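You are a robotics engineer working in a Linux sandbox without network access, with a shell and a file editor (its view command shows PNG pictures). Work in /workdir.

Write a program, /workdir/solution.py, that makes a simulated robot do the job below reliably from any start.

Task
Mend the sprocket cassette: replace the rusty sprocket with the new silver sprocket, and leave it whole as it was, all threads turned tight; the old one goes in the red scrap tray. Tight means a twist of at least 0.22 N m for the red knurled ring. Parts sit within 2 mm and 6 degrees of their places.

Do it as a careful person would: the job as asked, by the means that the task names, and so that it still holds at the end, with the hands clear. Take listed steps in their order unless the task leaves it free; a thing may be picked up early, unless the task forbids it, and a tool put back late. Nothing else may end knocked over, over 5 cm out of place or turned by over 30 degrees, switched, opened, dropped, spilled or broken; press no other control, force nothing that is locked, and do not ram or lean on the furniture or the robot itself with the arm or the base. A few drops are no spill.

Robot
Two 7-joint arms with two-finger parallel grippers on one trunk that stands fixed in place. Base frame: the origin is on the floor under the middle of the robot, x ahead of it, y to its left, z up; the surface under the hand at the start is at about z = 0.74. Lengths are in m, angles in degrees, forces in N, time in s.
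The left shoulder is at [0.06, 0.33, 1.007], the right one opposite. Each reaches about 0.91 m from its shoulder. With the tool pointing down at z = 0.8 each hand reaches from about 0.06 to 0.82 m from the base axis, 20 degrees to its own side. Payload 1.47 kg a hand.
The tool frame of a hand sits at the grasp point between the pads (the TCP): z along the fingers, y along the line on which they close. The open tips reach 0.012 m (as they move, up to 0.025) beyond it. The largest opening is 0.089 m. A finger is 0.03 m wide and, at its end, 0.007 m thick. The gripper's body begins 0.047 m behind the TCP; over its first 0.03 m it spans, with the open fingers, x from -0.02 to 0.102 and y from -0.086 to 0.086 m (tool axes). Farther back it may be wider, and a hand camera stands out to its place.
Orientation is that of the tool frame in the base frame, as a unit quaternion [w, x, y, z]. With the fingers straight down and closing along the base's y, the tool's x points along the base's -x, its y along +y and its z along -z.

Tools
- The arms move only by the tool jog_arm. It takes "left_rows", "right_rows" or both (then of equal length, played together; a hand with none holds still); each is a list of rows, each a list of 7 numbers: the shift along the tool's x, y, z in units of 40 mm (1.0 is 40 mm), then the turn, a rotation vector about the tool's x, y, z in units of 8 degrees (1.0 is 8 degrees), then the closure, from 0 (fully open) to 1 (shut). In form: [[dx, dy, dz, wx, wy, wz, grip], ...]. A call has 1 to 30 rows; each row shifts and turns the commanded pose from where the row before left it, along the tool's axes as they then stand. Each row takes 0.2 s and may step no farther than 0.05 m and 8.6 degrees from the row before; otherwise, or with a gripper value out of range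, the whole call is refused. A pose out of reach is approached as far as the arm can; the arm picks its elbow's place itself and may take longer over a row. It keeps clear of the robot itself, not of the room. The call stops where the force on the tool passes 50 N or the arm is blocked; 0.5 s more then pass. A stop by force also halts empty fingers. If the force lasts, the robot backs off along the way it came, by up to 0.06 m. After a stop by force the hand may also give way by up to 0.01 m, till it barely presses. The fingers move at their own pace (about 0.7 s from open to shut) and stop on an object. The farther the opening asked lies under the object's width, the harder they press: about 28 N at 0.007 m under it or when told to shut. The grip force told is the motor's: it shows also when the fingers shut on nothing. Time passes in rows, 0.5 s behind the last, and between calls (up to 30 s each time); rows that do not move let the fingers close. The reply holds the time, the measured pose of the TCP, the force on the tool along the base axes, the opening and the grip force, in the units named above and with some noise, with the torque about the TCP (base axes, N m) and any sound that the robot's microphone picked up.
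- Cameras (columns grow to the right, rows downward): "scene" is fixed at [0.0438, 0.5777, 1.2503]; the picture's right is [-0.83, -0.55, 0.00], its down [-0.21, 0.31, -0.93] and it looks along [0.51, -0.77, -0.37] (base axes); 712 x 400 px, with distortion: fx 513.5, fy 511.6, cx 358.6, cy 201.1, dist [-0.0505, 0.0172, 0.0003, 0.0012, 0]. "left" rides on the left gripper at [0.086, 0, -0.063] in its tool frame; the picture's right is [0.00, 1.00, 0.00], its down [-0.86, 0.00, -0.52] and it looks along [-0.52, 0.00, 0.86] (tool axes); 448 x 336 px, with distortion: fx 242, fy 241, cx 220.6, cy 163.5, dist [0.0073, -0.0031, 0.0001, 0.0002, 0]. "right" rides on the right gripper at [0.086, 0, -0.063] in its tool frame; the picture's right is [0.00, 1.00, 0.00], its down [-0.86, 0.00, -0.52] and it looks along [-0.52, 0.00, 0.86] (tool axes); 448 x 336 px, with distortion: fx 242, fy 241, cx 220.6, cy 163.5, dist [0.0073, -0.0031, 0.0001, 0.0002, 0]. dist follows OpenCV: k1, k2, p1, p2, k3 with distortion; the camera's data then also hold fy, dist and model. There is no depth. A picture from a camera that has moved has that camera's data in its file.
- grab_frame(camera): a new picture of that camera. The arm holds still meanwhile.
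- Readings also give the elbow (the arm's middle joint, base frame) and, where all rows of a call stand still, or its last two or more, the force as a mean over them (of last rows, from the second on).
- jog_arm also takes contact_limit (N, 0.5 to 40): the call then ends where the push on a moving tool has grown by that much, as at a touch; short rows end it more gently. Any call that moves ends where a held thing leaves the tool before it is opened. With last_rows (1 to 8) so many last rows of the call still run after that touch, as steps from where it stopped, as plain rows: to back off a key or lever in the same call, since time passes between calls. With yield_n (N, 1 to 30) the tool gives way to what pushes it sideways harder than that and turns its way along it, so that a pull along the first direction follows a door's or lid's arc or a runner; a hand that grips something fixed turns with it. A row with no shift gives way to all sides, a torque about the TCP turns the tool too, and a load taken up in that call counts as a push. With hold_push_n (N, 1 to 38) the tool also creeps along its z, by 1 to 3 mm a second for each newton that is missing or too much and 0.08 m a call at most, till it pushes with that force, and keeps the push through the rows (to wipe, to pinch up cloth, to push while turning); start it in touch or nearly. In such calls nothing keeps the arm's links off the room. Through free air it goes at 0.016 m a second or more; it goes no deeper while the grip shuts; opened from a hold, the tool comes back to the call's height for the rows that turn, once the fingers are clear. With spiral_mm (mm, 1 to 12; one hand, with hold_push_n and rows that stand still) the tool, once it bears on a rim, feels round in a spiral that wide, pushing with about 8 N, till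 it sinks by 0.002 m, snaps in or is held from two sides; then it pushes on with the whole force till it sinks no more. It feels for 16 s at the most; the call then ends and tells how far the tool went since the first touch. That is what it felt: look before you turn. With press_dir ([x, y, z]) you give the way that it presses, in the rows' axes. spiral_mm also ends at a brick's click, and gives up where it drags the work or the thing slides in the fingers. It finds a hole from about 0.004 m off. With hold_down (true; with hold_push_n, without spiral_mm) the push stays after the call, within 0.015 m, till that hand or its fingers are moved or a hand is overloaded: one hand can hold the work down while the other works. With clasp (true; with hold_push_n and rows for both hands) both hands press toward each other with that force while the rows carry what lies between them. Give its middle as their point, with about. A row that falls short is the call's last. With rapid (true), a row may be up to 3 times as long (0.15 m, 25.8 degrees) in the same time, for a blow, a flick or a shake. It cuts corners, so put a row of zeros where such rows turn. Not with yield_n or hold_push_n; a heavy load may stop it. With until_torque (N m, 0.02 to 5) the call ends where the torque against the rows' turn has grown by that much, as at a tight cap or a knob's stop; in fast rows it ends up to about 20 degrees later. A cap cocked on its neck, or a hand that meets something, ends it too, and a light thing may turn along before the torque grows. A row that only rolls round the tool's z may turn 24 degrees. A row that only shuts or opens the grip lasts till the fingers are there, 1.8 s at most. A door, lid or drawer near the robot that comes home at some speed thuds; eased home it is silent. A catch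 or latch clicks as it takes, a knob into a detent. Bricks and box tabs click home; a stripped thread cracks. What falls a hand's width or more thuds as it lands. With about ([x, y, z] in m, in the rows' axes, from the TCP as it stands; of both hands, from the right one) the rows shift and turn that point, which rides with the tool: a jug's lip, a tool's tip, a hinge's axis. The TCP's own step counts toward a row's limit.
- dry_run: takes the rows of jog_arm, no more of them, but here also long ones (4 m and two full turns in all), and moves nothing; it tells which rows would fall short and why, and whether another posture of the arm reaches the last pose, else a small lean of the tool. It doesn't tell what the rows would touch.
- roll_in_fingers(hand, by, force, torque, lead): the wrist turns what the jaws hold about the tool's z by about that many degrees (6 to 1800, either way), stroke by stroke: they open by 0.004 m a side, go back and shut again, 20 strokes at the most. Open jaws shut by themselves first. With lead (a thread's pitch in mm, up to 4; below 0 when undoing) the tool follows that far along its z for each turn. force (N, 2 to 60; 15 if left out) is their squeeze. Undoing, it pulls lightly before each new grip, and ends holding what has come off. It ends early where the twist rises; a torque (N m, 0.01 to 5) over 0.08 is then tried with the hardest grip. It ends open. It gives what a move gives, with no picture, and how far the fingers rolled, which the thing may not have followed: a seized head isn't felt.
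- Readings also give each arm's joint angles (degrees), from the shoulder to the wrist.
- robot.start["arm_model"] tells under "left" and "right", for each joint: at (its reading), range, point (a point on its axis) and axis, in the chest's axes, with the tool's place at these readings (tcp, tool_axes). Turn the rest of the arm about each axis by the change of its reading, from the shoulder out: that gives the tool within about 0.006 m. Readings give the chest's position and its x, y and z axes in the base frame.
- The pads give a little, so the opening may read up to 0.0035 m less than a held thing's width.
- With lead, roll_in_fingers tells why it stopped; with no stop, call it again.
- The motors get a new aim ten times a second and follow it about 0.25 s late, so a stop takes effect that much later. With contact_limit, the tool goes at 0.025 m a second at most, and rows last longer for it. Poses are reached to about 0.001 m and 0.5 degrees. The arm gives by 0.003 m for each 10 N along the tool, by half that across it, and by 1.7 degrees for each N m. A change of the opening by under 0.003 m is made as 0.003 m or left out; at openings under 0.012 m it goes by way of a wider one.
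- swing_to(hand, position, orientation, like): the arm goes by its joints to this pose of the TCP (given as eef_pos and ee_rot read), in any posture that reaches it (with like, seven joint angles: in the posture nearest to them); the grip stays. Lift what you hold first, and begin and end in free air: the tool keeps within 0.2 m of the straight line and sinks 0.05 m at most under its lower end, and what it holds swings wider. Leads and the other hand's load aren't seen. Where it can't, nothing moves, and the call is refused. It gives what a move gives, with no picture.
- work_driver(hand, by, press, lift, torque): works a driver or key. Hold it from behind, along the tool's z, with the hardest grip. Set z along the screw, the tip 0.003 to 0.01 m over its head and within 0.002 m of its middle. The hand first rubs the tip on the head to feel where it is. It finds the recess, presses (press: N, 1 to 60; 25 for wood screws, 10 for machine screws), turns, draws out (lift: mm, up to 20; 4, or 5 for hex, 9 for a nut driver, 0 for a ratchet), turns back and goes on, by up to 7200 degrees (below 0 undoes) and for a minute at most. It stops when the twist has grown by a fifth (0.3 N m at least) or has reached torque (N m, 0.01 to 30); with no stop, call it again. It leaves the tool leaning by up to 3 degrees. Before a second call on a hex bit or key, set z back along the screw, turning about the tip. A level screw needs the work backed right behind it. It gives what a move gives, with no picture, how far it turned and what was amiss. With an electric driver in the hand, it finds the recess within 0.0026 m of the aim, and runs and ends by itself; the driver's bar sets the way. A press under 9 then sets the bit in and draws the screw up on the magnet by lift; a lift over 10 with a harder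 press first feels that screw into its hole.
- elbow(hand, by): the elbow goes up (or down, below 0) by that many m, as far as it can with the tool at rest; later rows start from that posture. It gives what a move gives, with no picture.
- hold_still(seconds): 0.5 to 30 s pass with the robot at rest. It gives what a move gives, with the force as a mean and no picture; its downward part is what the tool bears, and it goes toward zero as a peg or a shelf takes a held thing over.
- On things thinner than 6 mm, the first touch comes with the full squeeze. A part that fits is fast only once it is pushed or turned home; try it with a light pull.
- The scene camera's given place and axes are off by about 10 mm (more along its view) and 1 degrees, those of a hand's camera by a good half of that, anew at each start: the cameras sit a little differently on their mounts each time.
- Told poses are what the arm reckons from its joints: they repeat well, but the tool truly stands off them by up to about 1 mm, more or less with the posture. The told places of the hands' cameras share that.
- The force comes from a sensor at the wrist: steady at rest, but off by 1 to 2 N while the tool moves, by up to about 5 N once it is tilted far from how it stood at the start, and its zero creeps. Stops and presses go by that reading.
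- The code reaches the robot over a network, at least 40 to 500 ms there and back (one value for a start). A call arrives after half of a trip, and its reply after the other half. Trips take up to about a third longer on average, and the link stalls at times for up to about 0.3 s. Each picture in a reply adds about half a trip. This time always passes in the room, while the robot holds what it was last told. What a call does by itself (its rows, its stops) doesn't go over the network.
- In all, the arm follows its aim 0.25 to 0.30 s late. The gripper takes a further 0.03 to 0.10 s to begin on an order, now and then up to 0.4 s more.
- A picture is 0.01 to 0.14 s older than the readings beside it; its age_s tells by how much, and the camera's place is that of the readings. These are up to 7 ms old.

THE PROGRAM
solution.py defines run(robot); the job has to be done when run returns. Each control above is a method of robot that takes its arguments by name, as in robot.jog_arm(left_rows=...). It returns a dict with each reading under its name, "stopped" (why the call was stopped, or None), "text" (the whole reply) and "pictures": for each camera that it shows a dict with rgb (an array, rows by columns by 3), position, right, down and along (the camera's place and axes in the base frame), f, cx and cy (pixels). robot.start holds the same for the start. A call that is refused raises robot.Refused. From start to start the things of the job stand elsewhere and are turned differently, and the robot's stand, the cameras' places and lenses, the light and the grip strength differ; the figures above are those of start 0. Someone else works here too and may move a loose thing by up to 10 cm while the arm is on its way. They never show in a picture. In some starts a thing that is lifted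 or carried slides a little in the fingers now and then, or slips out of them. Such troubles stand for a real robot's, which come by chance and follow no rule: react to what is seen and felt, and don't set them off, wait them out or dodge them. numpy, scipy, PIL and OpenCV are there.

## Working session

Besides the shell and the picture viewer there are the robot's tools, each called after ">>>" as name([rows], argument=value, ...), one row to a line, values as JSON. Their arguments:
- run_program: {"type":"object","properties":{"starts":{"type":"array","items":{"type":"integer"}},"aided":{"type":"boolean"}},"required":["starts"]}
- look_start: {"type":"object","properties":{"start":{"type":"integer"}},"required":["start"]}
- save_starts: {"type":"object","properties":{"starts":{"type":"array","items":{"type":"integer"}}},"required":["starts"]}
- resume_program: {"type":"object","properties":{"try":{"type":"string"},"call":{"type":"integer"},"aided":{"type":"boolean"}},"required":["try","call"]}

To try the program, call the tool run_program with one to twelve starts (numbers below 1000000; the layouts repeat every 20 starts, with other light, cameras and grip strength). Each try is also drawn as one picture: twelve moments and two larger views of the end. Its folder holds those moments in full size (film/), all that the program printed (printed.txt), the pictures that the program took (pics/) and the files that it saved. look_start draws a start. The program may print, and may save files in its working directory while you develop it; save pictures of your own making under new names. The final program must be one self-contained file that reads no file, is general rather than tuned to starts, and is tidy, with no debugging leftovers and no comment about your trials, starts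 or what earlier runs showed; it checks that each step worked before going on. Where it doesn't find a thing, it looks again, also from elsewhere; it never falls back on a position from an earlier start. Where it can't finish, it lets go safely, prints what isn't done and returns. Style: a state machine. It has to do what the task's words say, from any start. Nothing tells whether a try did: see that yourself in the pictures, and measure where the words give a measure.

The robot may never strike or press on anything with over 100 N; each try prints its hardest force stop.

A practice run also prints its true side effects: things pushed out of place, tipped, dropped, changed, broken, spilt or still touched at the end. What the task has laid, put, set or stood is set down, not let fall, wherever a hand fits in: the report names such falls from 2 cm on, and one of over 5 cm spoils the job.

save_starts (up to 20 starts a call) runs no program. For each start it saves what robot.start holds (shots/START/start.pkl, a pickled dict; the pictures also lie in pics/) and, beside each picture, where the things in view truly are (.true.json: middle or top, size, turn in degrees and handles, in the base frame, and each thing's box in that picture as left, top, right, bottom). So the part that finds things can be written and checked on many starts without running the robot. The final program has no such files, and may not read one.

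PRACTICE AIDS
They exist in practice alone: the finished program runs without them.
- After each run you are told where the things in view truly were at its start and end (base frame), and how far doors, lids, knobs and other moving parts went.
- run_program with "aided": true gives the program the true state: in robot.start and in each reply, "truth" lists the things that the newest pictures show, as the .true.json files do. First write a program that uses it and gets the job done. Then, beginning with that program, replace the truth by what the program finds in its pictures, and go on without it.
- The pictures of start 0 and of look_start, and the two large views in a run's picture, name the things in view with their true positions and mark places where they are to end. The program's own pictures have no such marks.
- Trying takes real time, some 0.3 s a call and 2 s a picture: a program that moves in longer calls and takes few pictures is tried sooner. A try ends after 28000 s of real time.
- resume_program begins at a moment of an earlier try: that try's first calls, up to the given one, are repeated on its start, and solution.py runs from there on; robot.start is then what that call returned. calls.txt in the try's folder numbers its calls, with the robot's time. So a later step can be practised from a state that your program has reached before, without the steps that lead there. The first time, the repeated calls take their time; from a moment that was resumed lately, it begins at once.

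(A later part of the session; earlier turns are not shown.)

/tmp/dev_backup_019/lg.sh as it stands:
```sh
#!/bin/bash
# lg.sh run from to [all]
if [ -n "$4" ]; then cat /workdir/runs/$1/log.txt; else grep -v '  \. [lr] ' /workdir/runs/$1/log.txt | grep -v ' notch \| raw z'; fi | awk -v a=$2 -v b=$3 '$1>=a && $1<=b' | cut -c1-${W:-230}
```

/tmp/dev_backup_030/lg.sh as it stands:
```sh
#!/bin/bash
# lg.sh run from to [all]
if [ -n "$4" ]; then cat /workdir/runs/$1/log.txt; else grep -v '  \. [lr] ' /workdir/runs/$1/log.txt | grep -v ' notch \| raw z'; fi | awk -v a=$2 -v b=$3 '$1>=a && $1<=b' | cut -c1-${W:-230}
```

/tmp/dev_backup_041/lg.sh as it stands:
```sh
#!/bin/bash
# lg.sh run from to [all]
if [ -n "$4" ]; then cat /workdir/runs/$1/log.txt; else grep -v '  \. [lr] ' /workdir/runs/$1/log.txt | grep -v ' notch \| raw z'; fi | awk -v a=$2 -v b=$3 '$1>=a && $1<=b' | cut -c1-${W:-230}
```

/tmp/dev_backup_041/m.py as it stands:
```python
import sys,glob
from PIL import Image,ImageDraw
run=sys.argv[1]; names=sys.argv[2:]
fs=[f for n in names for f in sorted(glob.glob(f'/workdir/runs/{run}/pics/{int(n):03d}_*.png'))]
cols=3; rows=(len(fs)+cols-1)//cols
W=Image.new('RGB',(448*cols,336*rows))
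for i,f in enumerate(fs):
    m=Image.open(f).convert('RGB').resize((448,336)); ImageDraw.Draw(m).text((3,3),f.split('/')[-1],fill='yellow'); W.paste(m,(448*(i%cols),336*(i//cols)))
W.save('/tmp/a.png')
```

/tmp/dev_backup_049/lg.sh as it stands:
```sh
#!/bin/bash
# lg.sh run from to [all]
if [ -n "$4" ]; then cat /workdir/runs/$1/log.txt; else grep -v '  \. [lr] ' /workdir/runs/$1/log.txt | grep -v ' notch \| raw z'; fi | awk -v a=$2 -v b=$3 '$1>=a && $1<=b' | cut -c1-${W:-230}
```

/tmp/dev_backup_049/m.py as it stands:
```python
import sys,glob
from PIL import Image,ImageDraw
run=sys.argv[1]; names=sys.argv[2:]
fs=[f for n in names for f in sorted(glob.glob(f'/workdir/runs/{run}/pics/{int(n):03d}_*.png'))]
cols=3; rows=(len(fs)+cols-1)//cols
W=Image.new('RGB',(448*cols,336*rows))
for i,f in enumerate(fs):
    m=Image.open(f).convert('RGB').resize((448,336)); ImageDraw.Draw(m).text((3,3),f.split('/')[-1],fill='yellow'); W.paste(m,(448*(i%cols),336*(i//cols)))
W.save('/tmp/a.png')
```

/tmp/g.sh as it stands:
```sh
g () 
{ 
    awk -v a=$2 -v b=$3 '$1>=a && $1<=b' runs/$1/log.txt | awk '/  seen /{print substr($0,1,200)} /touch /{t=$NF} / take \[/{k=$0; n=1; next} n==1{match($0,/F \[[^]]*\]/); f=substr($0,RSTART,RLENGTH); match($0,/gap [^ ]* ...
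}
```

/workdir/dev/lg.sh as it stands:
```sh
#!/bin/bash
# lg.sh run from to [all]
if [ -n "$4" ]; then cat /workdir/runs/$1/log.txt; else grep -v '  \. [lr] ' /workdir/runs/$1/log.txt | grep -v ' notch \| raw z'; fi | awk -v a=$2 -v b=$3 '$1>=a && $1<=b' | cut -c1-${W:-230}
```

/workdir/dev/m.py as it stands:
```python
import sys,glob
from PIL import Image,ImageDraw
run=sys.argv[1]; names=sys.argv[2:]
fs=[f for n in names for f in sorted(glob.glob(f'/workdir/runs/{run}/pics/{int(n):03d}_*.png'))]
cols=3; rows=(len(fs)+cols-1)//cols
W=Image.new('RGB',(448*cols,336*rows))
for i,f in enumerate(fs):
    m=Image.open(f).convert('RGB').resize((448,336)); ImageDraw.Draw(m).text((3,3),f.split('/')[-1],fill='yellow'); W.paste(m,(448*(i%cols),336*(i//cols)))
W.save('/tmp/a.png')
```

```bash
cd /workdir; cat dev/p1_vision.py dev/p2_outline.py
```

```text
# ---------------------------------------------------------------- pictures

def turn_z(degrees):
    c, s = math.cos(math.radians(degrees)), math.sin(math.radians(degrees))
    return np.array([[c, -s, 0.0], [s, c, 0.0], [0.0, 0.0, 1.0]])


def turn_about(vector):
    """Rotation matrix of a rotation vector in degrees."""
    return cv2.Rodrigues(np.radians(np.asarray(vector, float)))[0]


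def wrap(angle, period=360.0):
    return (angle + period / 2) % period - period / 2


def at(place, z):
    return np.array([place[0], place[1], z], float)


def apart(a, b):
    return math.hypot(a[0] - b[0], a[1] - b[1])


class View:
    """A picture with its camera. `mount` (turn in degrees, shift in mm) corrects the told camera."""

    def __init__(self, picture, mount):
        self.rgb = np.asarray(picture["rgb"], np.float32)
        self.smooth = cv2.GaussianBlur(self.rgb, (0, 0), 0.7)
        self.told_eye = np.asarray(picture["position"], float)
        self.told_axes = np.array([picture[k] for k in ("right", "down", "along")], float)
        self.focal = np.array([picture["f"], picture.get("fy", picture["f"])], float)
        self.middle = np.array([picture["cx"], picture["cy"]], float)
        self.dist = np.asarray(picture.get("dist", np.zeros(5)), float)
        self.clear = np.ones(self.rgb.shape[:2], np.uint8)
        self.set_mount(mount)

    def set_mount(self, mount):
        self.axes = turn_about(mount[:3]) @ self.told_axes
        self.eye = self.told_eye + self.told_axes.T @ np.asarray(mount[3:]) / 1000

    def within(self, place, axes):
        """The same picture, with its camera given in a frame that stands at `place` with `axes`."""
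        view = copy.copy(self)
        view.eye, view.axes = (self.eye - place) @ axes, self.axes @ axes
        return view

    def project(self, points):
        q = (np.asarray(points, float) - self.eye) @ self.axes.T
        depth = np.maximum(q[..., 2], 1e-3)
        x, y = np.clip(q[..., 0] / depth, -2, 2), np.clip(q[..., 1] / depth, -2, 2)
        k1, k2, p1, p2, k3 = self.dist
        r2 = x * x + y * y
        gain = 1 + r2 * (k1 + r2 * (k2 + r2 * k3))
        u = x * gain + 2 * p1 * x * y + p2 * (r2 + 2 * x * x)
        v = y * gain + p1 * (r2 + 2 * y * y) + 2 * p2 * x * y
        return np.stack([u, v], -1) * self.focal + self.middle

    def hide(self, corners, grow=0):
        """Mark the outline of a convex body as not to be looked at."""
        hull = cv2.convexHull(np.round(self.project(corners)).astype(np.int32))
        cv2.fillConvexPoly(self.clear, hull, 0)
        if grow:
            cv2.polylines(self.clear, [hull], True, 0, 2 * grow)

    def sample(self, pixels):
        """Colours at a 2-d array of pixels, and which of them are in sight."""
        pixels = pixels.astype(np.float32)
        colours = cv2.remap(self.smooth, pixels[..., 0], pixels[..., 1], cv2.INTER_CUBIC,
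                            borderMode=cv2.BORDER_REPLICATE)
        seen = cv2.remap(self.clear, pixels[..., 0], pixels[..., 1], cv2.INTER_NEAREST)
        return colours, seen > 0

    def plan(self, grid, z):
        """The picture laid out on the level plane at height z."""
        return self.sample(self.project(grid.points(z)))


class Grid:
    """A square raster on a level plane: rows run along x, columns along y."""

    def __init__(self, middle, half, cell):
        steps = np.arange(-round(half / cell), round(half / cell) + 1) * cell
        self.cell = cell
        self.x, self.y = np.meshgrid(middle[0] + steps, middle[1] + steps, indexing="ij")

    def points(self, z):
        return np.stack([self.x, self.y, np.full_like(self.x, z)], -1)

    def place(self, index):
        return np.array([self.x[index], self.y[index]])

    def distance(self, place):
        return np.hypot(self.x - place[0], self.y - place[1])

    def polar(self, radius):
        """Radius and angle of the cells of a filter kernel."""
        steps = np.arange(-math.ceil(radius / self.cell), math.ceil(radius / self.cell) + 1) * self.cell
        x, y = np.meshgrid(steps, steps, indexing="ij")
        return np.hypot(x, y), np.arctan2(y, x)

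    def mean(self, image, inner, outer):
        """Mean of the image over an annulus round each cell."""
        r, _ = self.polar(outer)
        kernel = ((r >= inner) & (r <= outer)).astype(np.float32)
        return correlate(image, kernel / kernel.sum())


def correlate(image, kernel):
    return cv2.filter2D(np.asarray(image, np.float32), -1, kernel.astype(np.float32),
                        borderType=cv2.BORDER_CONSTANT)


def peak(score):
    return np.unravel_index(np.argmax(score), score.shape)


def ramp(value, low, high):
    return np.clip((value - low) / (high - low), 0, 1)


def tones(rgb, gain):
    """Brightness and two hues. With a high `gain` on the hues, shadows count for little."""
    r, g, b = np.moveaxis(np.log(np.maximum(rgb, 0) + 15), -1, 0)
    return np.stack([63 * (r + g + b - 14), 78 * gain * (r - b), 45 * gain * (r - 2 * g + b)], -1)


def redness(rgb):
    r, g, b = np.moveaxis(rgb, -1, 0)
    return ramp((r - 2 * g + b) / (r + g + b + 20), 0.08, 0.22) * ramp((r - b) / (r + b + 20), 0.1, 0.2)

# ---------------------------------------------------------------- outlines of the parts

def circle(radius, z=0.0, count=72):
    angle = np.arange(count) * 2 * math.pi / count
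    return np.stack([radius * np.cos(angle), radius * np.sin(angle), np.full(count, z)], -1)


class Outline:
    """Rim of a part's top face in the part's own frame, and points on that face."""
    reaches = (3.5, 3.0, 2.5, 2.0, 1.5, 1.5)      # how many pixels off its edges are sought, round by round

    def __init__(self, rim, face):
        along = np.roll(rim, -1, 0) - np.roll(rim, 1, 0)
        self.rim, self.face, self.along = rim, face, along / np.linalg.norm(along, axis=1, keepdims=True)

    def colour(self, view, place, axes):
        """The colour that the picture shows where the face would lie."""
        face, seen = view.sample(view.project(self.face @ axes.T + place)[None])
        return np.median(face[seen] if seen.any() else face[0], axis=0)

    def walled(self, eye):
        """The points of the rim where the side wall shows from there."""
        sight = eye - self.rim
        return np.sum(sight * np.cross(self.along, [0.0, 0.0, 1.0]), 1) > 0.1 * np.abs(sight[:, 2])

    def showing(self, eye):
        """How much each point of the rim counts as an edge from there."""
        return 1.0 * ~self.walled(eye)

    def fitting(self, eye, inside, outside, colour):
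        """How well the colours on the two sides of an edge suit each point of the rim."""
        return likeness(inside, colour)


class RedDrum(Outline):
    """Both ends of this part's wall show: red lies beyond the upper one, but not beyond its foot."""
    reaches = (8.0, 6.0, 4.0, 3.0, 2.0, 1.5)

    def __init__(self, radius, wall):
        super().__init__(circle(radius, count=120), circle(0.8 * radius))
        self.rim, self.along = np.vstack([self.rim, self.rim - [0, 0, wall]]), np.vstack([self.along] * 2)
        self.foot = self.rim[:, 2] < 0

    def showing(self, eye):
        return np.where(self.walled(eye), 0.5, 1.0 * ~self.foot)

    def fitting(self, eye, inside, outside, colour):
        upper = likeness(inside, colour) * np.where(self.walled(eye)[:, None], redness(outside), 1.0)
        return np.where(self.foot[:, None], redness(inside) * (1 - redness(outside)), upper)


def toothed(teeth, radius, tooth):
    """Outline of a sprocket whose x axis runs through a gap between two teeth."""
    share, depth = np.array(tooth).T
    angle = np.linspace(0, 2 * math.pi, 200 * teeth + 1)
    r = radius - np.interp(np.abs(angle * teeth / (2 * math.pi) % 1 - 0.5), share, depth)
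    x, y = r * np.cos(angle), r * np.sin(angle)
    length = np.r_[0, np.cumsum(np.hypot(np.diff(x), np.diff(y)))]
    marks = np.arange(24 * teeth) * length[-1] / (24 * teeth)
    rim = np.stack([np.interp(marks, length, x), np.interp(marks, length, y), np.zeros(len(marks))], -1)
    return Outline(rim, circle(radius - depth[-1] - 0.0012))


class Edges:
    """The picture's edges that lie within `reach` pixels of an outline placed in the room."""

    def __init__(self, view, outline, place, axes, reach):
        colour = outline.colour(view, place, axes)
        points, eye = outline.rim, (view.eye - place) @ axes
        pixels = view.project(points @ axes.T + place)
        ahead = view.project((points + 1e-4 * outline.along) @ axes.T + place) - pixels
        normal = ahead[:, ::-1] * [-1, 1] / np.linalg.norm(ahead, axis=1, keepdims=True)

        steps = np.arange(-reach - 1.5, reach + 1.75, 0.5)
        profile, seen = view.sample(pixels[:, None] + steps[:, None] * normal[:, None])
        share = outline.showing(eye) * seen.all(1)
        slope = np.linalg.norm(profile[:, 4:-2] - profile[:, 2:-4], axis=2)
        fitting = outline.fitting(eye, profile[:, :-6], profile[:, 6:], colour)
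        best = np.argmax(slope * fitting * np.exp(-0.5 * (steps[3:-3] / reach) ** 2), axis=1)
        row = np.arange(len(best))
        for _ in range(2):
            best = np.clip(best, 1, slope.shape[1] - 2)
            best += np.argmax([slope[row, best + k] for k in (-1, 0, 1)], axis=0) - 1
        found = (best > 0) & (best < slope.shape[1] - 1)
        best = np.clip(best, 1, slope.shape[1] - 2)
        before, top, after = (slope[row, best + k] for k in (-1, 0, 1))
        offset = steps[best + 3] + 0.25 * np.clip((after - before) / np.maximum(2 * top - before - after, 1e-3), -1, 1)
        weight = share * ramp(top, 2.0, 10.0) * ramp(fitting[row, best], 0.05, 0.5)
        found &= weight > 0

        self.view, self.expected = view, share.sum()
        self.points, self.normal, self.weight = points[found], normal[found], weight[found]
        self.pixels = (pixels + offset[:, None] * normal)[found]

    def misses(self, place, axes):
        return np.sum((self.view.project(self.points @ axes.T + place) - self.pixels) * self.normal, 1)

    def agreement(self, place, axes):
        """Share of the outline in sight that an edge bears out."""
        return float(np.sum(self.weight * (np.abs(self.misses(place, axes)) < 0.6))) / max(self.expected, 40)


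def likeness(rgb, colour):
    """1 where the hue is that of `colour` and the brightness not far from it."""
    total, wanted = rgb.sum(-1) + 60, colour.sum() + 60
    tint = (colour + 20) / wanted
    hue = np.linalg.norm((rgb + 20) / total[..., None] - tint, axis=-1)
    hue /= 0.035 + 0.2 * np.linalg.norm(tint - 1 / 3)
    return np.exp(-0.5 * (hue ** 2 + (np.log(np.maximum(total, 1) / wanted) / 0.35) ** 2))


class Sighting:
    """Where a part is: the middle of its top face, its axes, and how well the picture agrees."""

    def __init__(self, place, axes, quality=0.0):
        self.place, self.axes, self.quality = np.asarray(place, float), axes, quality

    def carried(self, place, axes):
        """This pose, given in a frame that stands at `place` with `axes`, in the room."""
        return Sighting(place + axes @ self.place, axes @ self.axes, self.quality)

    def within(self, place, axes):
        """The reverse of `carried`."""
        return Sighting(axes.T @ (self.place - place), axes.T @ self.axes, self.quality)

    def at_height(self, z, eye):
        """The same, shifted along the line of sight from `eye`: that is where a picture tells least."""
        sight = self.place - eye
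        return Sighting(eye + sight * (z - eye[2]) / sight[2], self.axes, self.quality)

    def levelled(self):
        """The same without a tilt so slight that it is only the picture's doubt."""
        return self if self.tilt > 6 else Sighting(self.place, turn_z(self.yaw), self.quality)

    @property
    def yaw(self):
        return math.degrees(math.atan2(self.axes[1, 0] - self.axes[0, 1], self.axes[0, 0] + self.axes[1, 1]))

    @property
    def tilt(self):
        return math.degrees(math.acos(min(1.0, self.axes[2, 2])))


def fit_outline(views, outline, guess, z_spread, tilt_spread):
    """Lay the outline on the pictures' edges. The spreads (mm, degrees) say how sure the guess is.

    The sighting's quality is the agreement with the better half of the pictures.
    """
    spread = np.array([20, 20, z_spread, tilt_spread, tilt_spread, 20])

    def pose(x):
        return guess.place + x[:3] / 1000, turn_about(x[3:]) @ guess.axes

    def misses(x):
        return np.concatenate([each.misses(*pose(x)) for each in edges])

    x = np.zeros(6)
    for reach in outline.reaches:
        edges = [Edges(view, outline, *pose(x), reach) for view in views]
        miss, weight = misses(x), np.concatenate([each.weight for each in edges])
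        slopes = np.stack([(misses(x + 0.01 * unit) - miss) / 0.01 for unit in np.eye(6)], 1)
        step = np.zeros(6)
        for slack in np.geomspace(0.6 * reach, 0.25 * reach, 8):
            pull = slopes.T * 0.5 * weight / (slack ** 2 + (miss + slopes @ step) ** 2)
            step = -np.linalg.solve(pull @ slopes + np.diag(spread ** -2.0), pull @ miss + x / spread ** 2)
        x += step
    agreements = sorted(each.agreement(*pose(x)) for each in edges)
    return Sighting(*pose(x), float(np.mean(agreements[len(views) // 2:])))
```

```bash
cd /workdir; source /tmp/g.sh; g 053_start25 189 870 | cut -c1-220 | head -60; g 053_start28 709 1000 | cut -c1-220 | head -20
```

```text
 189.4 PRINT the black sprocket slipped (test)
 266.2    seen black sprocket [464.68 -6.66 747.78] 33.14 0. 0.8663 yaw -0.3438 -66.86 lean [-18.39 -7.86] room 0.0113 [0.0518 0.004 0. 0.]
      touch 0.2265  take [0.0518 0.004 0. 0.] deep -0.2539 F [1.60 1.60 5.00] gap 40.80 1.90
 288.4 PRINT the fingers did not get hold of the black sprocket
 330.0    seen black sprocket [464.96 -6.43 747.61] 33.05 0. 0.8308 yaw -0.4584 -66.95 lean [-18.40 -7.83] room 0.0113 [0.0518 0.004 0. 0.]
      touch -0.0443  take [0.0518 0.004 0. 0.] deep 0.0047 F [-2.20 1.00 7.50] gap 40.40 1.00
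 351.7 PRINT the fingers did not get hold of the black sprocket
 392.6    seen black sprocket [465.30 -5.91 747.60] -88.10 0. 0.8316 yaw -0.3438 -8.10 lean [-2.82 -19.80] room 0.0096 [0.0518 0.004 0. 0.]
      touch 3.90  take [0.0518 0.004 0. 0.] deep -1.60  
 406.2 PRINT the fingers do not get round the black sprocket
 446.0    seen black sprocket [464.94 -5.89 747.39] 151.90 0. 0.8556 yaw -0.3438 -68.10 lean [-18.56 -7.46] room 0.0116 [0.0518 0.004 0. 0.]
      touch 0.5634  take [0.0518 0.004 0. 0.] deep 0.2877 F [-1.40 0.9 6.90] gap 39.60 0.1
 467.3 PRINT the fingers did not get hold of the black sprocket
 508.8    seen black sprocket [464.80 -5.79 747.71] -88.36 0. 0.8488 yaw -0.3438 11.64 lean [5.04 -24.49] room 0.0095 [0.0518 0.004 0. 0.]
      touch 1.91  take [0.0518 0.004 0. 0.] deep 0.4866 F [-1.30 1.10 4.00] gap 40.40 1.40
 530.3 PRINT the fingers did not get hold of the black sprocket
 570.8    seen black sprocket [465.16 -9.82 747.84] 29.20 0. 0.8797 yaw -0.9167 -90.80 lean [-25.00 0.3508] room 0.0104 [0.0518 0.004 0. 0.]
      touch 3.22  take [0.0518 0.004 0. 0.] deep -1.85  
 589.9 PRINT the fingers do not get round the black sprocket
 631.6    seen black sprocket [465.15 -9.96 747.60] 29.37 0. 0.8803 yaw -0.4584 -30.63 lean [-10.19 -17.21] room 0.0096 [0.0518 0.004 0. 0.]
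      touch -1.14  take [0.0518 0.004 0. 0.] deep -6.50  
 649.4 PRINT the fingers do not get round the black sprocket
 689.3    seen black sprocket [465.27 -9.75 747.85] 149.34 0. 0.9157 yaw -0.6875 9.34 lean [4.06 -24.67] room 0.0092 [0.0518 0.004 0. 0.]
      touch -1.67  take [0.0518 0.0039 0. 0.] deep -2.51  
 707.0 PRINT the fingers do not get round the black sprocket
 747.5    seen black sprocket [465.25 -9.00 747.65] 148.70 0. 0.9108 yaw -0.573 8.70 lean [3.78 -24.71] room 0.0098 [0.0518 0.004 0. 0.]
      touch -1.50  take [0.0518 0.0038 0. 0.] deep -2.79  
 765.2 PRINT the fingers do not get round the black sprocket
 805.9    seen black sprocket [464.51 -9.45 748.03] 27.79 0. 0.9094 yaw -0.8021 -52.21 lean [-15.80 -12.26] room 0.0104 [0.0518 0.004 0. 0.]
      touch -1.57  take [0.0518 0.004 0. 0.] deep 0.0048 F [-0.6 -0.1 0.4] gap 51.20 27.80
      touch -0.0064  take [0.056 0.004 0. 0.] deep -0.061 F [-0.7 -0.5 0.5] gap 54.90 27.80
 709.3 PRINT the black sprocket slipped (test)
 766.3    seen black sprocket [535.33 150.96 751.92] 4.69 19.52 0.9298 yaw 302.51 304.69 lean [18.74 -5.43] room 0.0131 [0.0176 0.002 0.004 -0.0173]
      touch   take [0.0176 0.002 0.004 -0.0173] deep -2.40  
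 779.1 PRINT the fingers do not get round the black sprocket
 815.1    seen black sprocket [535.31 151.00 751.25] 4.64 19.44 0.924 yaw 302.36 304.64 lean [18.76 -5.08] room 0.0125 [0.0176 0.002 0.004 -0.0173]
      touch   take [0.0176 0.002 0.004 -0.0173] deep -2.56  
 828.2 PRINT the fingers do not get round the black sprocket
 864.9    seen black sprocket [535.18 150.94 751.51] 4.72 19.27 0.9225 yaw 302.10 304.72 lean [18.55 -5.25] room 0.0132 [0.0176 0.002 0.004 -0.0173]
      touch   take [0.0176 0.002 0.004 -0.0173] deep -2.65  
 877.6 PRINT the fingers do not get round the black sprocket
 913.8    seen black sprocket [535.34 150.84 751.33] 4.63 19.37 0.9306 yaw 302.20 304.63 lean [18.61 -5.34] room 0.013 [0.0176 0.002 0.004 -0.0173]
      touch   take [0.0176 0.002 0.004 -0.0173] deep -2.84  
 926.5 PRINT the fingers do not get round the black sprocket
 962.3    seen black sprocket [535.24 151.05 751.48] 4.62 19.41 0.9527 yaw 302.20 4.62 lean [18.66 -5.36] room 0.0152 [0.0176 0.002 0.004 0.0173]
      touch   take [0.0176 0.002 0.004 0.0173] deep -5.68  
 982.7 PRINT the fingers do not get round the black sprocket
```

```bash
cd /workdir; W=210 dev/lg.sh 053_start25 189 290 all | grep -v ' notch' | tail -42
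```

```text
 224.6    leaning [[0.5929 7.11 0] [0.576 6.86 0] [0.5452 9.25 0] [0.4182 1.18 0] [0.3594 59.54 0] [0.344 2.02 0]]
 224.6    lead [0.5301 -0.0704 0.8881] None
 231.6       . r #142 3 [529.20 -69.60 996.70] -16.21 off [-0.5 0.3 0.6] J [-11 16 46 97 -12 72 -126] F [-0.2 -0.2 0.2] T [0.02 -0.04 0.02] gap 88.80 0.  
 233.7       . r #143 swing_to [356.10 -17.10 1022.00] 0.1146 off [0. 0. 0.5] J [44 -9 2 118 0 71 -134] F [-0.2 0.1 0.6] T [-0.03 -0.03 0.03] gap 88.80 0.  
 234.9       . r #144 2 [356.40 -17.00 1021.50] 0.1146 off [0.3 0.1 -0.] J [44 -9 2 118 0 71 -134] F [0.1 0.1 0.4] T [-0.03 0.02 0.02] gap 88.80 0.  
 234.9       PIC 145 
 234.9    from afar [[0.4654 -0.0077 0.7461] 0.7935 0.924]
 237.8       . r #146 6 [465.40 -7.40 951.70] -6.31 off [-0. 0.3 -0.4] J [40 10 -1 108 0 62 -135] F [0.3 0.4 0.4] T [-0.08 0.04 0.03] gap 88.80 0.  
 238.8       . r #147 1 [465.10 -7.40 951.70] -6.77 off [-0.3 0.3 -0.4] J [40 10 -1 108 0 62 -135] F [0. 0.1 0.3] T [-0.03 0.01 0.03] gap 88.80 0.1  
 240.0       . r #148 2 [465.10 -7.40 951.60] -6.77 off [-0.3 0.3 -0.5] J [40 10 -1 108 0 62 -135] F [-0.1 0.4 0.2] T [-0.07 -0.01 0.02] gap 88.80 0.1  
 240.0       PIC 149 
 241.9       . r #150 4 [465.60 -7.80 951.50] -96.32 off [0.2 -0.1 -0.6] J [44 10 -6 107 1 63 -46] F [-0.2 0.1 0.1] T [-0.04 -0.03 0.02] gap 88.80 0.1  
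 243.1       . r #151 2 [465.30 -7.30 951.60] -96.16 off [-0.1 0.4 -0.5] J [44 10 -6 107 1 63 -46] F [-0.1 -0.1 0.4] T [-0.01 -0.01 0.03] gap 88.80 0.1  
 243.1       PIC 152 
 245.2       . r #153 4 [465.60 -7.50 951.50] -186.88 off [0.2 0.2 -0.6] J [53 10 -16 107 3 63 43] F [-0.4 -0.1 -0.1] T [0. -0.06 0.01] gap 88.80 0.1  
 246.4       . r #154 2 [465.70 -7.50 951.60] -186.54 off [0.3 0.2 -0.5] J [53 10 -16 107 3 63 43] F [-0.2 0. 0.1] T [-0.02 -0.02 0.02] gap 88.80 0.1  
 246.4       PIC 155 
 248.3       . r #156 4 [465.50 -7.90 951.70] -276.89 off [0.1 -0.2 -0.4] J [58 10 -21 108 4 63 132] F [-0.1 0.1 0.3] T [-0.04 -0.01 0.02] gap 88.80 0.  
 249.5       . r #157 2 [465.70 -7.80 951.90] -276.65 off [0.3 -0.1 -0.2] J [58 10 -21 108 4 63 132] F [0.2 0.1 0.3] T [-0.04 0.04 0.02] gap 88.80 0.1  
 249.5       PIC 158 
 249.5    leaning [[0.774 1.61 4] [0.7707 1.58 4] [0.7693 1.60 4] [0.7688 1.58 4] [0.7688 1.61 4] [0.7645 1.68 4]]
 249.5    lead [0.4654 -0.0077 0.7461] [[0.4642 -0.0065 0.747] 1.61 0.774]
 256.6       . r #159 3 [465.50 -8.40 995.80] -276.65 off [-0.2 -0.6 -0.3] J [58 9 -20 102 3 70 133] F [-0.4 0.2 0.4] T [-0.06 -0.06 0.03] gap 88.80 0.  
 262.9       . r #160 swing_to [447.70 9.70 995.80] -0.3438 off [0.1 0.1 -0.3] J [31 8 11 103 -2 70 -137] F [0. 0.1 0.] T [-0.03 0. 0.03] gap 88.80 0.1  
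 264.2       . r #161 3 [447.30 9.70 941.80] -0.3438 off [-0.3 0.1 -0.3] J [31 10 11 109 -2 61 -137] F [-0.1 0.2 0.4] T [-0.04 -0.01 0.03] gap 88.80 0.  
 266.2       . r #162 6 [447.50 9.70 816.80] -0.3438 off [-0.1 0.1 -0.2] J [31 21 11 117 -6 43 -134] F [-0.4 0.2 0.3] T [-0.05 -0.05 0.03] gap 88.80 0.1  
 266.2       PIC 163 
 266.2    seen black sprocket [464.68 -6.66 747.78] 33.14 0. 0.8663 yaw -0.3438 -66.86 lean [-18.39 -7.86] room 0.0113 [0.0518 0.004 0. 0.]
 268.4       . r #164 5 [447.30 9.40 942.50] -0.3438 off [-0.3 -0.2 0.4] J [29 10 13 109 -3 61 -136] F [0. 0.2 0.3] T [-0.05 0. 0.02] gap 88.80 0.1  
 271.2       . r #165 10 [452.70 21.30 942.30] -66.90 off [-0.2 0.4 0.2] J [34 12 9 106 -2 62 -70] F [-0.2 0.3 0.1] T [-0.06 -0.02 0.02] gap 88.80 0.  
 272.8       . r #166 4 [452.50 20.80 854.50] -66.74 off [-0.4 -0.1 0.] J [34 18 9 113 -4 49 -69] F [-0.1 -0.1 0.3] T [0. -0.01 0.03] gap 88.80 0.  
 274.3       . r #167 4 [452.70 21.30 854.80] -66.90 off [-0.2 0.4 0.3] J [45 24 5 104 -22 63 -52] F [-0.1 0.1 0.5] T [0. 0. 0.02] gap 88.80 0.  
 275.7       . r #168 1 [452.80 21.20 854.90] -66.90 off [-0.1 0.3 0.4] J [45 25 5 103 -22 63 -52] F [-0.5 0.1 0.] T [-0.02 -0.08 0.04] gap 42.00 0.  
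 280.9       . r #169 23 [466.00 -8.90 775.40] -66.96 off [-0.6 2.20 6.50] J [42 30 3 109 -26 52 -50] F [-0.9 0.2 0.8] T [-0.03 -0.06 0.03] gap 42.00 0. STOP 
 280.9    touch black sprocket found-expected 0.2265
 282.1       . r #170 2 [465.00 -8.30 777.50] -66.96 off [-1.00 0.6 0.1] J [42 30 3 109 -26 52 -50] F [-0.5 0.3 0.1] T [-0.05 -0.07 0.02] gap 42.00 0.1  
 283.2       . r #171 1 [466.30 -9.00 777.30] -66.96 off [0.3 -0.1 -0.1] J [42 30 3 109 -26 52 -50] F [-0.6 0.1 0.3] T [0. -0.08 0.03] gap 64.00 0.  
 284.8       . r #172 4 [464.40 -7.30 770.40] -66.96 off [-0.5 -0. 0.3] J [42 31 3 109 -26 51 -50] F [-0.5 -0.1 0.1] T [0.03 -0.08 0.04] gap 64.00 0.1  
 284.8    take [0.0518 0.004 0. 0.] deep -0.2539
 286.4       . r #173 1 [467.00 -5.00 773.90] -66.90 off [2.10 2.30 3.80] J [42 31 3 109 -26 51 -50] F [1.60 1.60 5.00] T [-0.04 -0.21 0.11] gap 40.80 1.90  
 288.4       . r #174 1 [466.80 -5.00 774.10] -66.80 off [-0.2 0. 0.2] J [42 31 3 109 -26 51 -49] F [-0.3 -0.1 0.1] T [0.01 -0.03 0.03] gap 64.00 0.1  
 288.4 PRINT the fingers did not get hold of the black sprocket
```

```bash
cd /workdir; grep -E 'PIC.*black' runs/053_start25/log.txt | cut -c1-260 | head -12; grep '  hub ' runs/053_start25/log.txt | head -2; python3 dev/m.py 053_start25 149 152 155 158 163 145; grep -h -B0 -A12 '  seen ' runs/038_*/log.txt | grep -E '  seen | touch ' | awk '/seen/{z=$7; n=$3} /touch/{print n,z,$NF}' | awk '{printf "%s:%s/%.1f  ",$1,$2,$3}' | head -c 1500
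```

```text
   6.3       PIC 3 new silver sprocket [0.499, 0.057, 0.766] y-92.0 t0; gold sprocket [0.53, -0.07, 0.879] y-90.0 t0; black sprocket [0.53, -0.07, 0.884] y-90.0 t0; red knurled ring [0.53, -0.07, 0.888] y-90.0 t0; rusty sprocket [0.53, -0.07, 0.874] y-90.0 t0;
 187.3       PIC 110 black sprocket [0.53, -0.07, 0.921] y-90.0 t1; red knurled ring [0.395, -0.135, 0.746] y179.0 t0
 190.6       PIC 113 black sprocket [0.464, -0.007, 0.742] y-87.0 t0
 303.8       PIC 183 black sprocket [0.464, -0.006, 0.742] y-87.0 t0
 367.2       PIC 217 black sprocket [0.464, -0.006, 0.742] y-88.0 t0
 545.0       PIC 315 new silver sprocket [0.503, 0.054, 0.766] y-99.0 t0; black sprocket [0.464, -0.01, 0.742] y-91.0 t0; sprocket board [0.541, 0.129, 0.754] y-91.0 t0
 721.3       PIC 411 black sprocket [0.464, -0.009, 0.742] y-91.0 t0
 779.7       PIC 443 black sprocket [0.464, -0.009, 0.742] y-92.0 t0
 833.3       PIC 471 black sprocket [0.44, 0.023, 0.83] y-94.0 t20
 838.5       PIC 475 black sprocket [0.388, 0.002, 0.843] y-93.0 t20
 868.2       PIC 494 gold sprocket [0.53, -0.07, 0.921] y-90.0 t0; black sprocket [0.386, 0.003, 0.742] y-91.0 t0
1189.8       PIC 681 black sprocket [0.386, 0.004, 0.832] y-91.0 t0
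  33.9    hub [530.13 -70.45] top 896.13 phase -0.0503
 187.3    hub yaw 149.95
silver:768.59]/0.3  gold:744.35]/0.5  black:744.72]/0.2  red:751.29]/1.4  silver:768.37]/0.7  gold:745.48]/-0.4  black:745.11]/-0.2  red:752.33]/0.5  silver:770.09]/-0.0  gold:746.63]/-0.2  black:745.92]/-4.9  black:745.57]/0.3  red:751.93]/1.6  black:892.59]/0.4  gold:880.94]/0.4  silver:768.65]/0.3  gold:745.04]/-0.1  black:745.02]/-0.1  silver:768.10]/-0.0  silver:769.05]/0.2  gold:745.08]/0.2  black:745.58]/-0.4  red:752.61]/0.2  red:748.38]/-0.0  red:752.59]/0.5  silver:768.82]/0.6  gold:744.69]/0.7  black:744.74]/0.4  red:752.05]/1.0  silver:768.45]/0.4  gold:744.12]/0.8  black:744.57]/0.3  red:751.19]/1.2  silver:769.50]/-0.2  gold:745.26]/-0.1  black:745.16]/0.1  red:751.50]/1.4  silver:769.17]/-0.1  gold:745.32]/-0.0  black:745.07]/0.5  red:752.10]/-7.3  red:752.12]/0.6  
```

View /tmp/a.png

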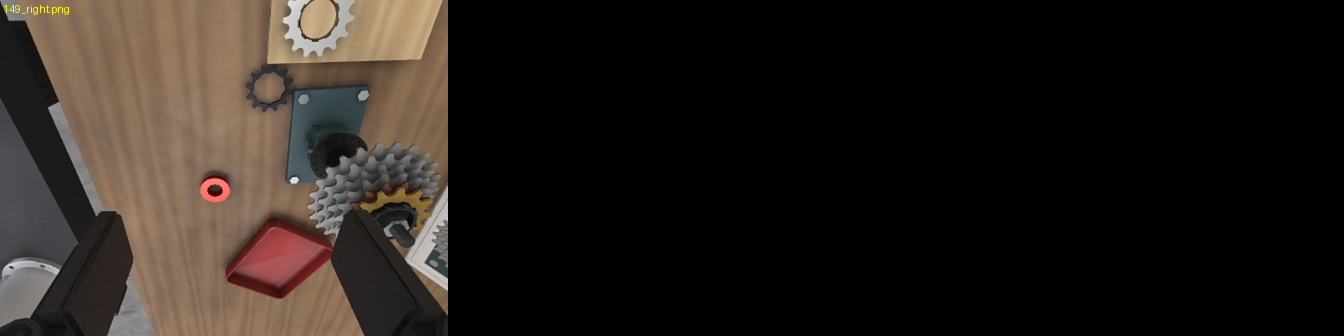

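```bash
cd /workdir; W=200 dev/lg.sh 053_start20 1490 1640 all | grep -v ' notch\|leaning' | cut -c1-200 | grep -A22 -m1 'STATE turn_over'; echo; W=200 dev/lg.sh 053_start20 2000 2068 all | tail -50 | cut -c1-250 | head -24
```

```text
1609.8 STATE turn_over silver sprocket #1008
1611.6       . r #1009 5 [498.60 -370.60 995.10] -41.94 off [-0.3 -0. -0.1] J [17 -7 -21 119 -3 67 -141] F [-0.3 -0.2 -0.2] T [0.05 -0.08 0.05] gap 39.70 28.20  
1614.2       . r #1010 swing_to [463.10 -270.40 970.20] -75.70 off [123.10 -270.40 -59.80] J [22 -12 -8 130 -15 64 -82] F [-0.3 1.80 -0.8] T [-0.18 -0.07 0.] gap 26.90 0.1 STOP heard: thud | stopped (
1614.2 HEARD heard: thud | stopped (right hand): the held thing left the tool; the commanded pose is now the measured one
1614.2 PRINT the silver sprocket slipped out of the fingers
1614.2 STATE note_loss silver sprocket #1010
1615.6       . r #1011 1 [463.40 -271.40 970.70] -75.95 off [0.3 -1.00 0.5] J [22 -12 -8 129 -15 64 -82] F [-0.5 -0.3 0.] T [0.06 -0.1 0.06] gap 50.90 0.1  
1615.6       PIC 1012 new silver sprocket [0.484, -0.241, 0.749] y18.0 t175; rusty sprocket [0.444, -0.222, 0.746] y-32.0 t180; red scrap tray [0.446, -0.222, 0.752] y-66.0 t0
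1618.2       . r #1014 6 [462.50 -269.20 982.80] -75.95 off [-0. -1.20 0.8] J [23 -13 -7 128 -14 66 -83] F [-0.7 -0.5 -0.2] T [0.09 -0.12 0.06] gap 50.90 0.1  
1620.7       . r #1015 3 [462.70 -271.10 1020.70] -75.95 off [-0.4 -0.7 0.5] J [22 -14 -7 123 -14 72 -84] F [-0.5 -0.4 0.1] T [0.08 -0.09 0.06] gap 51.20 0.  
1622.0       . r #1016 3 [463.20 -272.00 1021.30] -76.03 off [0.1 -1.60 1.10] J [22 -14 -12 123 -3 71 -93] F [-0.4 -0.1 -0.3] T [0.04 -0.08 0.04] gap 50.90 0.1  
1622.0 STATE fetch silver sprocket #1016
1623.4       . r #1017 1 [463.00 -271.80 1021.30] -75.94 off [-0.1 -1.40 1.10] J [22 -14 -12 122 -3 71 -93] F [-0.4 -0.5 -0.1] T [0.09 -0.08 0.03] gap 89.00 0.1  
1625.3       . r #1018 6 [463.60 -271.50 951.20] -36.98 off [0.5 -1.10 -0.] J [26 -11 -17 131 -4 60 -132] F [-0.5 -0.2 0.1] T [0.04 -0.1 0.04] gap 89.00 0.  
1626.3       . r #1019 1 [463.60 -271.50 951.40] -36.47 off [0.5 -1.10 0.2] J [26 -11 -17 131 -4 60 -132] F [-0.4 -0.5 -0.3] T [0.09 -0.08 0.04] gap 89.00 0.1  
1627.5       . r #1020 2 [463.60 -271.50 951.30] -36.47 off [0.5 -1.10 0.1] J [26 -11 -17 131 -4 60 -132] F [-0.4 -0.2 -0.2] T [0.05 -0.08 0.05] gap 89.00 0.1  
1627.5       PIC 1021 
1629.3       . r #1022 4 [463.50 -272.00 951.40] -127.38 off [0.4 -1.60 0.2] J [17 -11 -8 131 -2 60 -43] F [-0.3 -0.4 -0.2] T [0.07 -0.05 0.05] gap 89.00 0.1  
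1630.5       . r #1023 2 [463.50 -271.90 951.40] -127.02 off [0.4 -1.50 0.2] J [17 -11 -8 131 -2 60 -43] F [-0.1 -0.1 0.] T [0.03 -0.04 0.04] gap 89.00 0.  
1630.5       PIC 1024 
1632.4       . r #1025 4 [463.50 -271.60 951.50] -216.62 off [0.4 -1.20 0.3] J [8 -11 0 131 0 60 45] F [-0.2 -0.3 -0.4] T [0.06 -0.06 0.05] gap 89.00 0.1  
1633.5       . r #1026 2 [463.60 -271.50 951.60] -216.83 off [0.5 -1.10 0.4] J [8 -11 0 131 0 60 45] F [-0.2 -0.3 -0.3] T [0.06 -0.05 0.06] gap 89.00 0.  
1633.5       PIC 1027 

2037.6       . r #1268 16 [380.90 76.30 765.70] 0.1146 off [-0.4 0.1 8.00] J [49 27 3 118 -3 36 -126] F [-0.6 -0.2 0.7] T [0.04 -0.1 0.04] gap 42.20 0.1 STOP stops so far: 1, the hardest at 54 N
2037.6    touch gold sprocket found-expected 0.9851
2038.8       . r #1269 2 [380.90 76.20 768.20] 0.1146 off [0. -0.1 0.5] J [48 26 4 117 -2 36 -127] F [-0.3 -0.3 -0.2] T [0.06 -0.09 0.04] gap 42.20 0.  stops so far: 1, the hardest at 54 N
2040.0       . r #1270 1 [380.90 76.30 768.10] 0.1146 off [0. 0. 0.4] J [48 26 4 117 -2 36 -127] F [-0.4 -0.2 0.] T [0.05 -0.11 0.03] gap 51.20 0.  stops so far: 1, the hardest at 54 N
2040.9       . r #1271 1 [381.00 76.40 765.90] 0.1146 off [0.3 0.2 0.1] J [48 27 4 117 -2 36 -127] F [-0.1 -0.3 0.] T [0.07 -0.06 0.03] gap 51.20 0.  stops so far: 1, the hardest at 54 N
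2040.9    take [0.0392 0.0002 0. 0.] deep -0.0836
2042.2       . r #1272 1 [381.00 76.50 766.40] 0.1146 off [0.3 0.3 0.6] J [48 27 4 117 -2 36 -127] F [-0.2 -0.5 1.10] T [0.08 -0.06 0.03] gap 40.00 28.00  stops so far: 1, the hardest at 54 N
2044.2       . r #1273 6 [380.90 76.10 777.90] 0.1146 off [0.2 -0.1 0.1] J [48 25 4 117 -2 38 -127] F [0. -0.5 -0.4] T [0.08 -0.04 0.04] gap 40.00 27.70  stops so far: 1, the hardest at 54 N
2046.0       . r #1274 5 [381.20 76.50 856.00] 0.1146 off [0.5 0.3 0.2] J [47 17 5 115 -2 48 -127] F [-0.2 -0.1 -0.3] T [0.03 -0.07 0.03] gap 40.00 28.00  stops so far: 1, the hardest at 54 N
2046.0 STATE turn_over gold sprocket #1274
2047.7       . r #1275 5 [381.60 76.00 996.20] 0.1146 off [0.9 -0.2 1.00] J [45 8 7 102 -1 70 -128] F [-0.1 -0.4 -0.4] T [0.08 -0.05 0.03] gap 40.00 27.80  stops so far: 1, the hardest at 54 N
2047.7 PRINT it found no way there; nothing moved
2047.7 STATE turn_over gold sprocket #1276
2047.7 PRINT it found no way there; nothing moved
2047.7 STATE turn_over gold sprocket #1277
2047.7 PRINT it found no way there; nothing moved
2047.7 STATE turn_over gold sprocket #1278
2047.7 PRINT it found no way there; nothing moved
2047.7 STATE turn_over gold sprocket #1279
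2047.7 PRINT it found no way there; nothing moved
2047.7 STATE turn_over gold sprocket #1280
2047.7 PRINT it found no way there; nothing moved
2047.7 STATE turn_over gold sprocket #1281
2047.7 PRINT it found no way there; nothing moved
```

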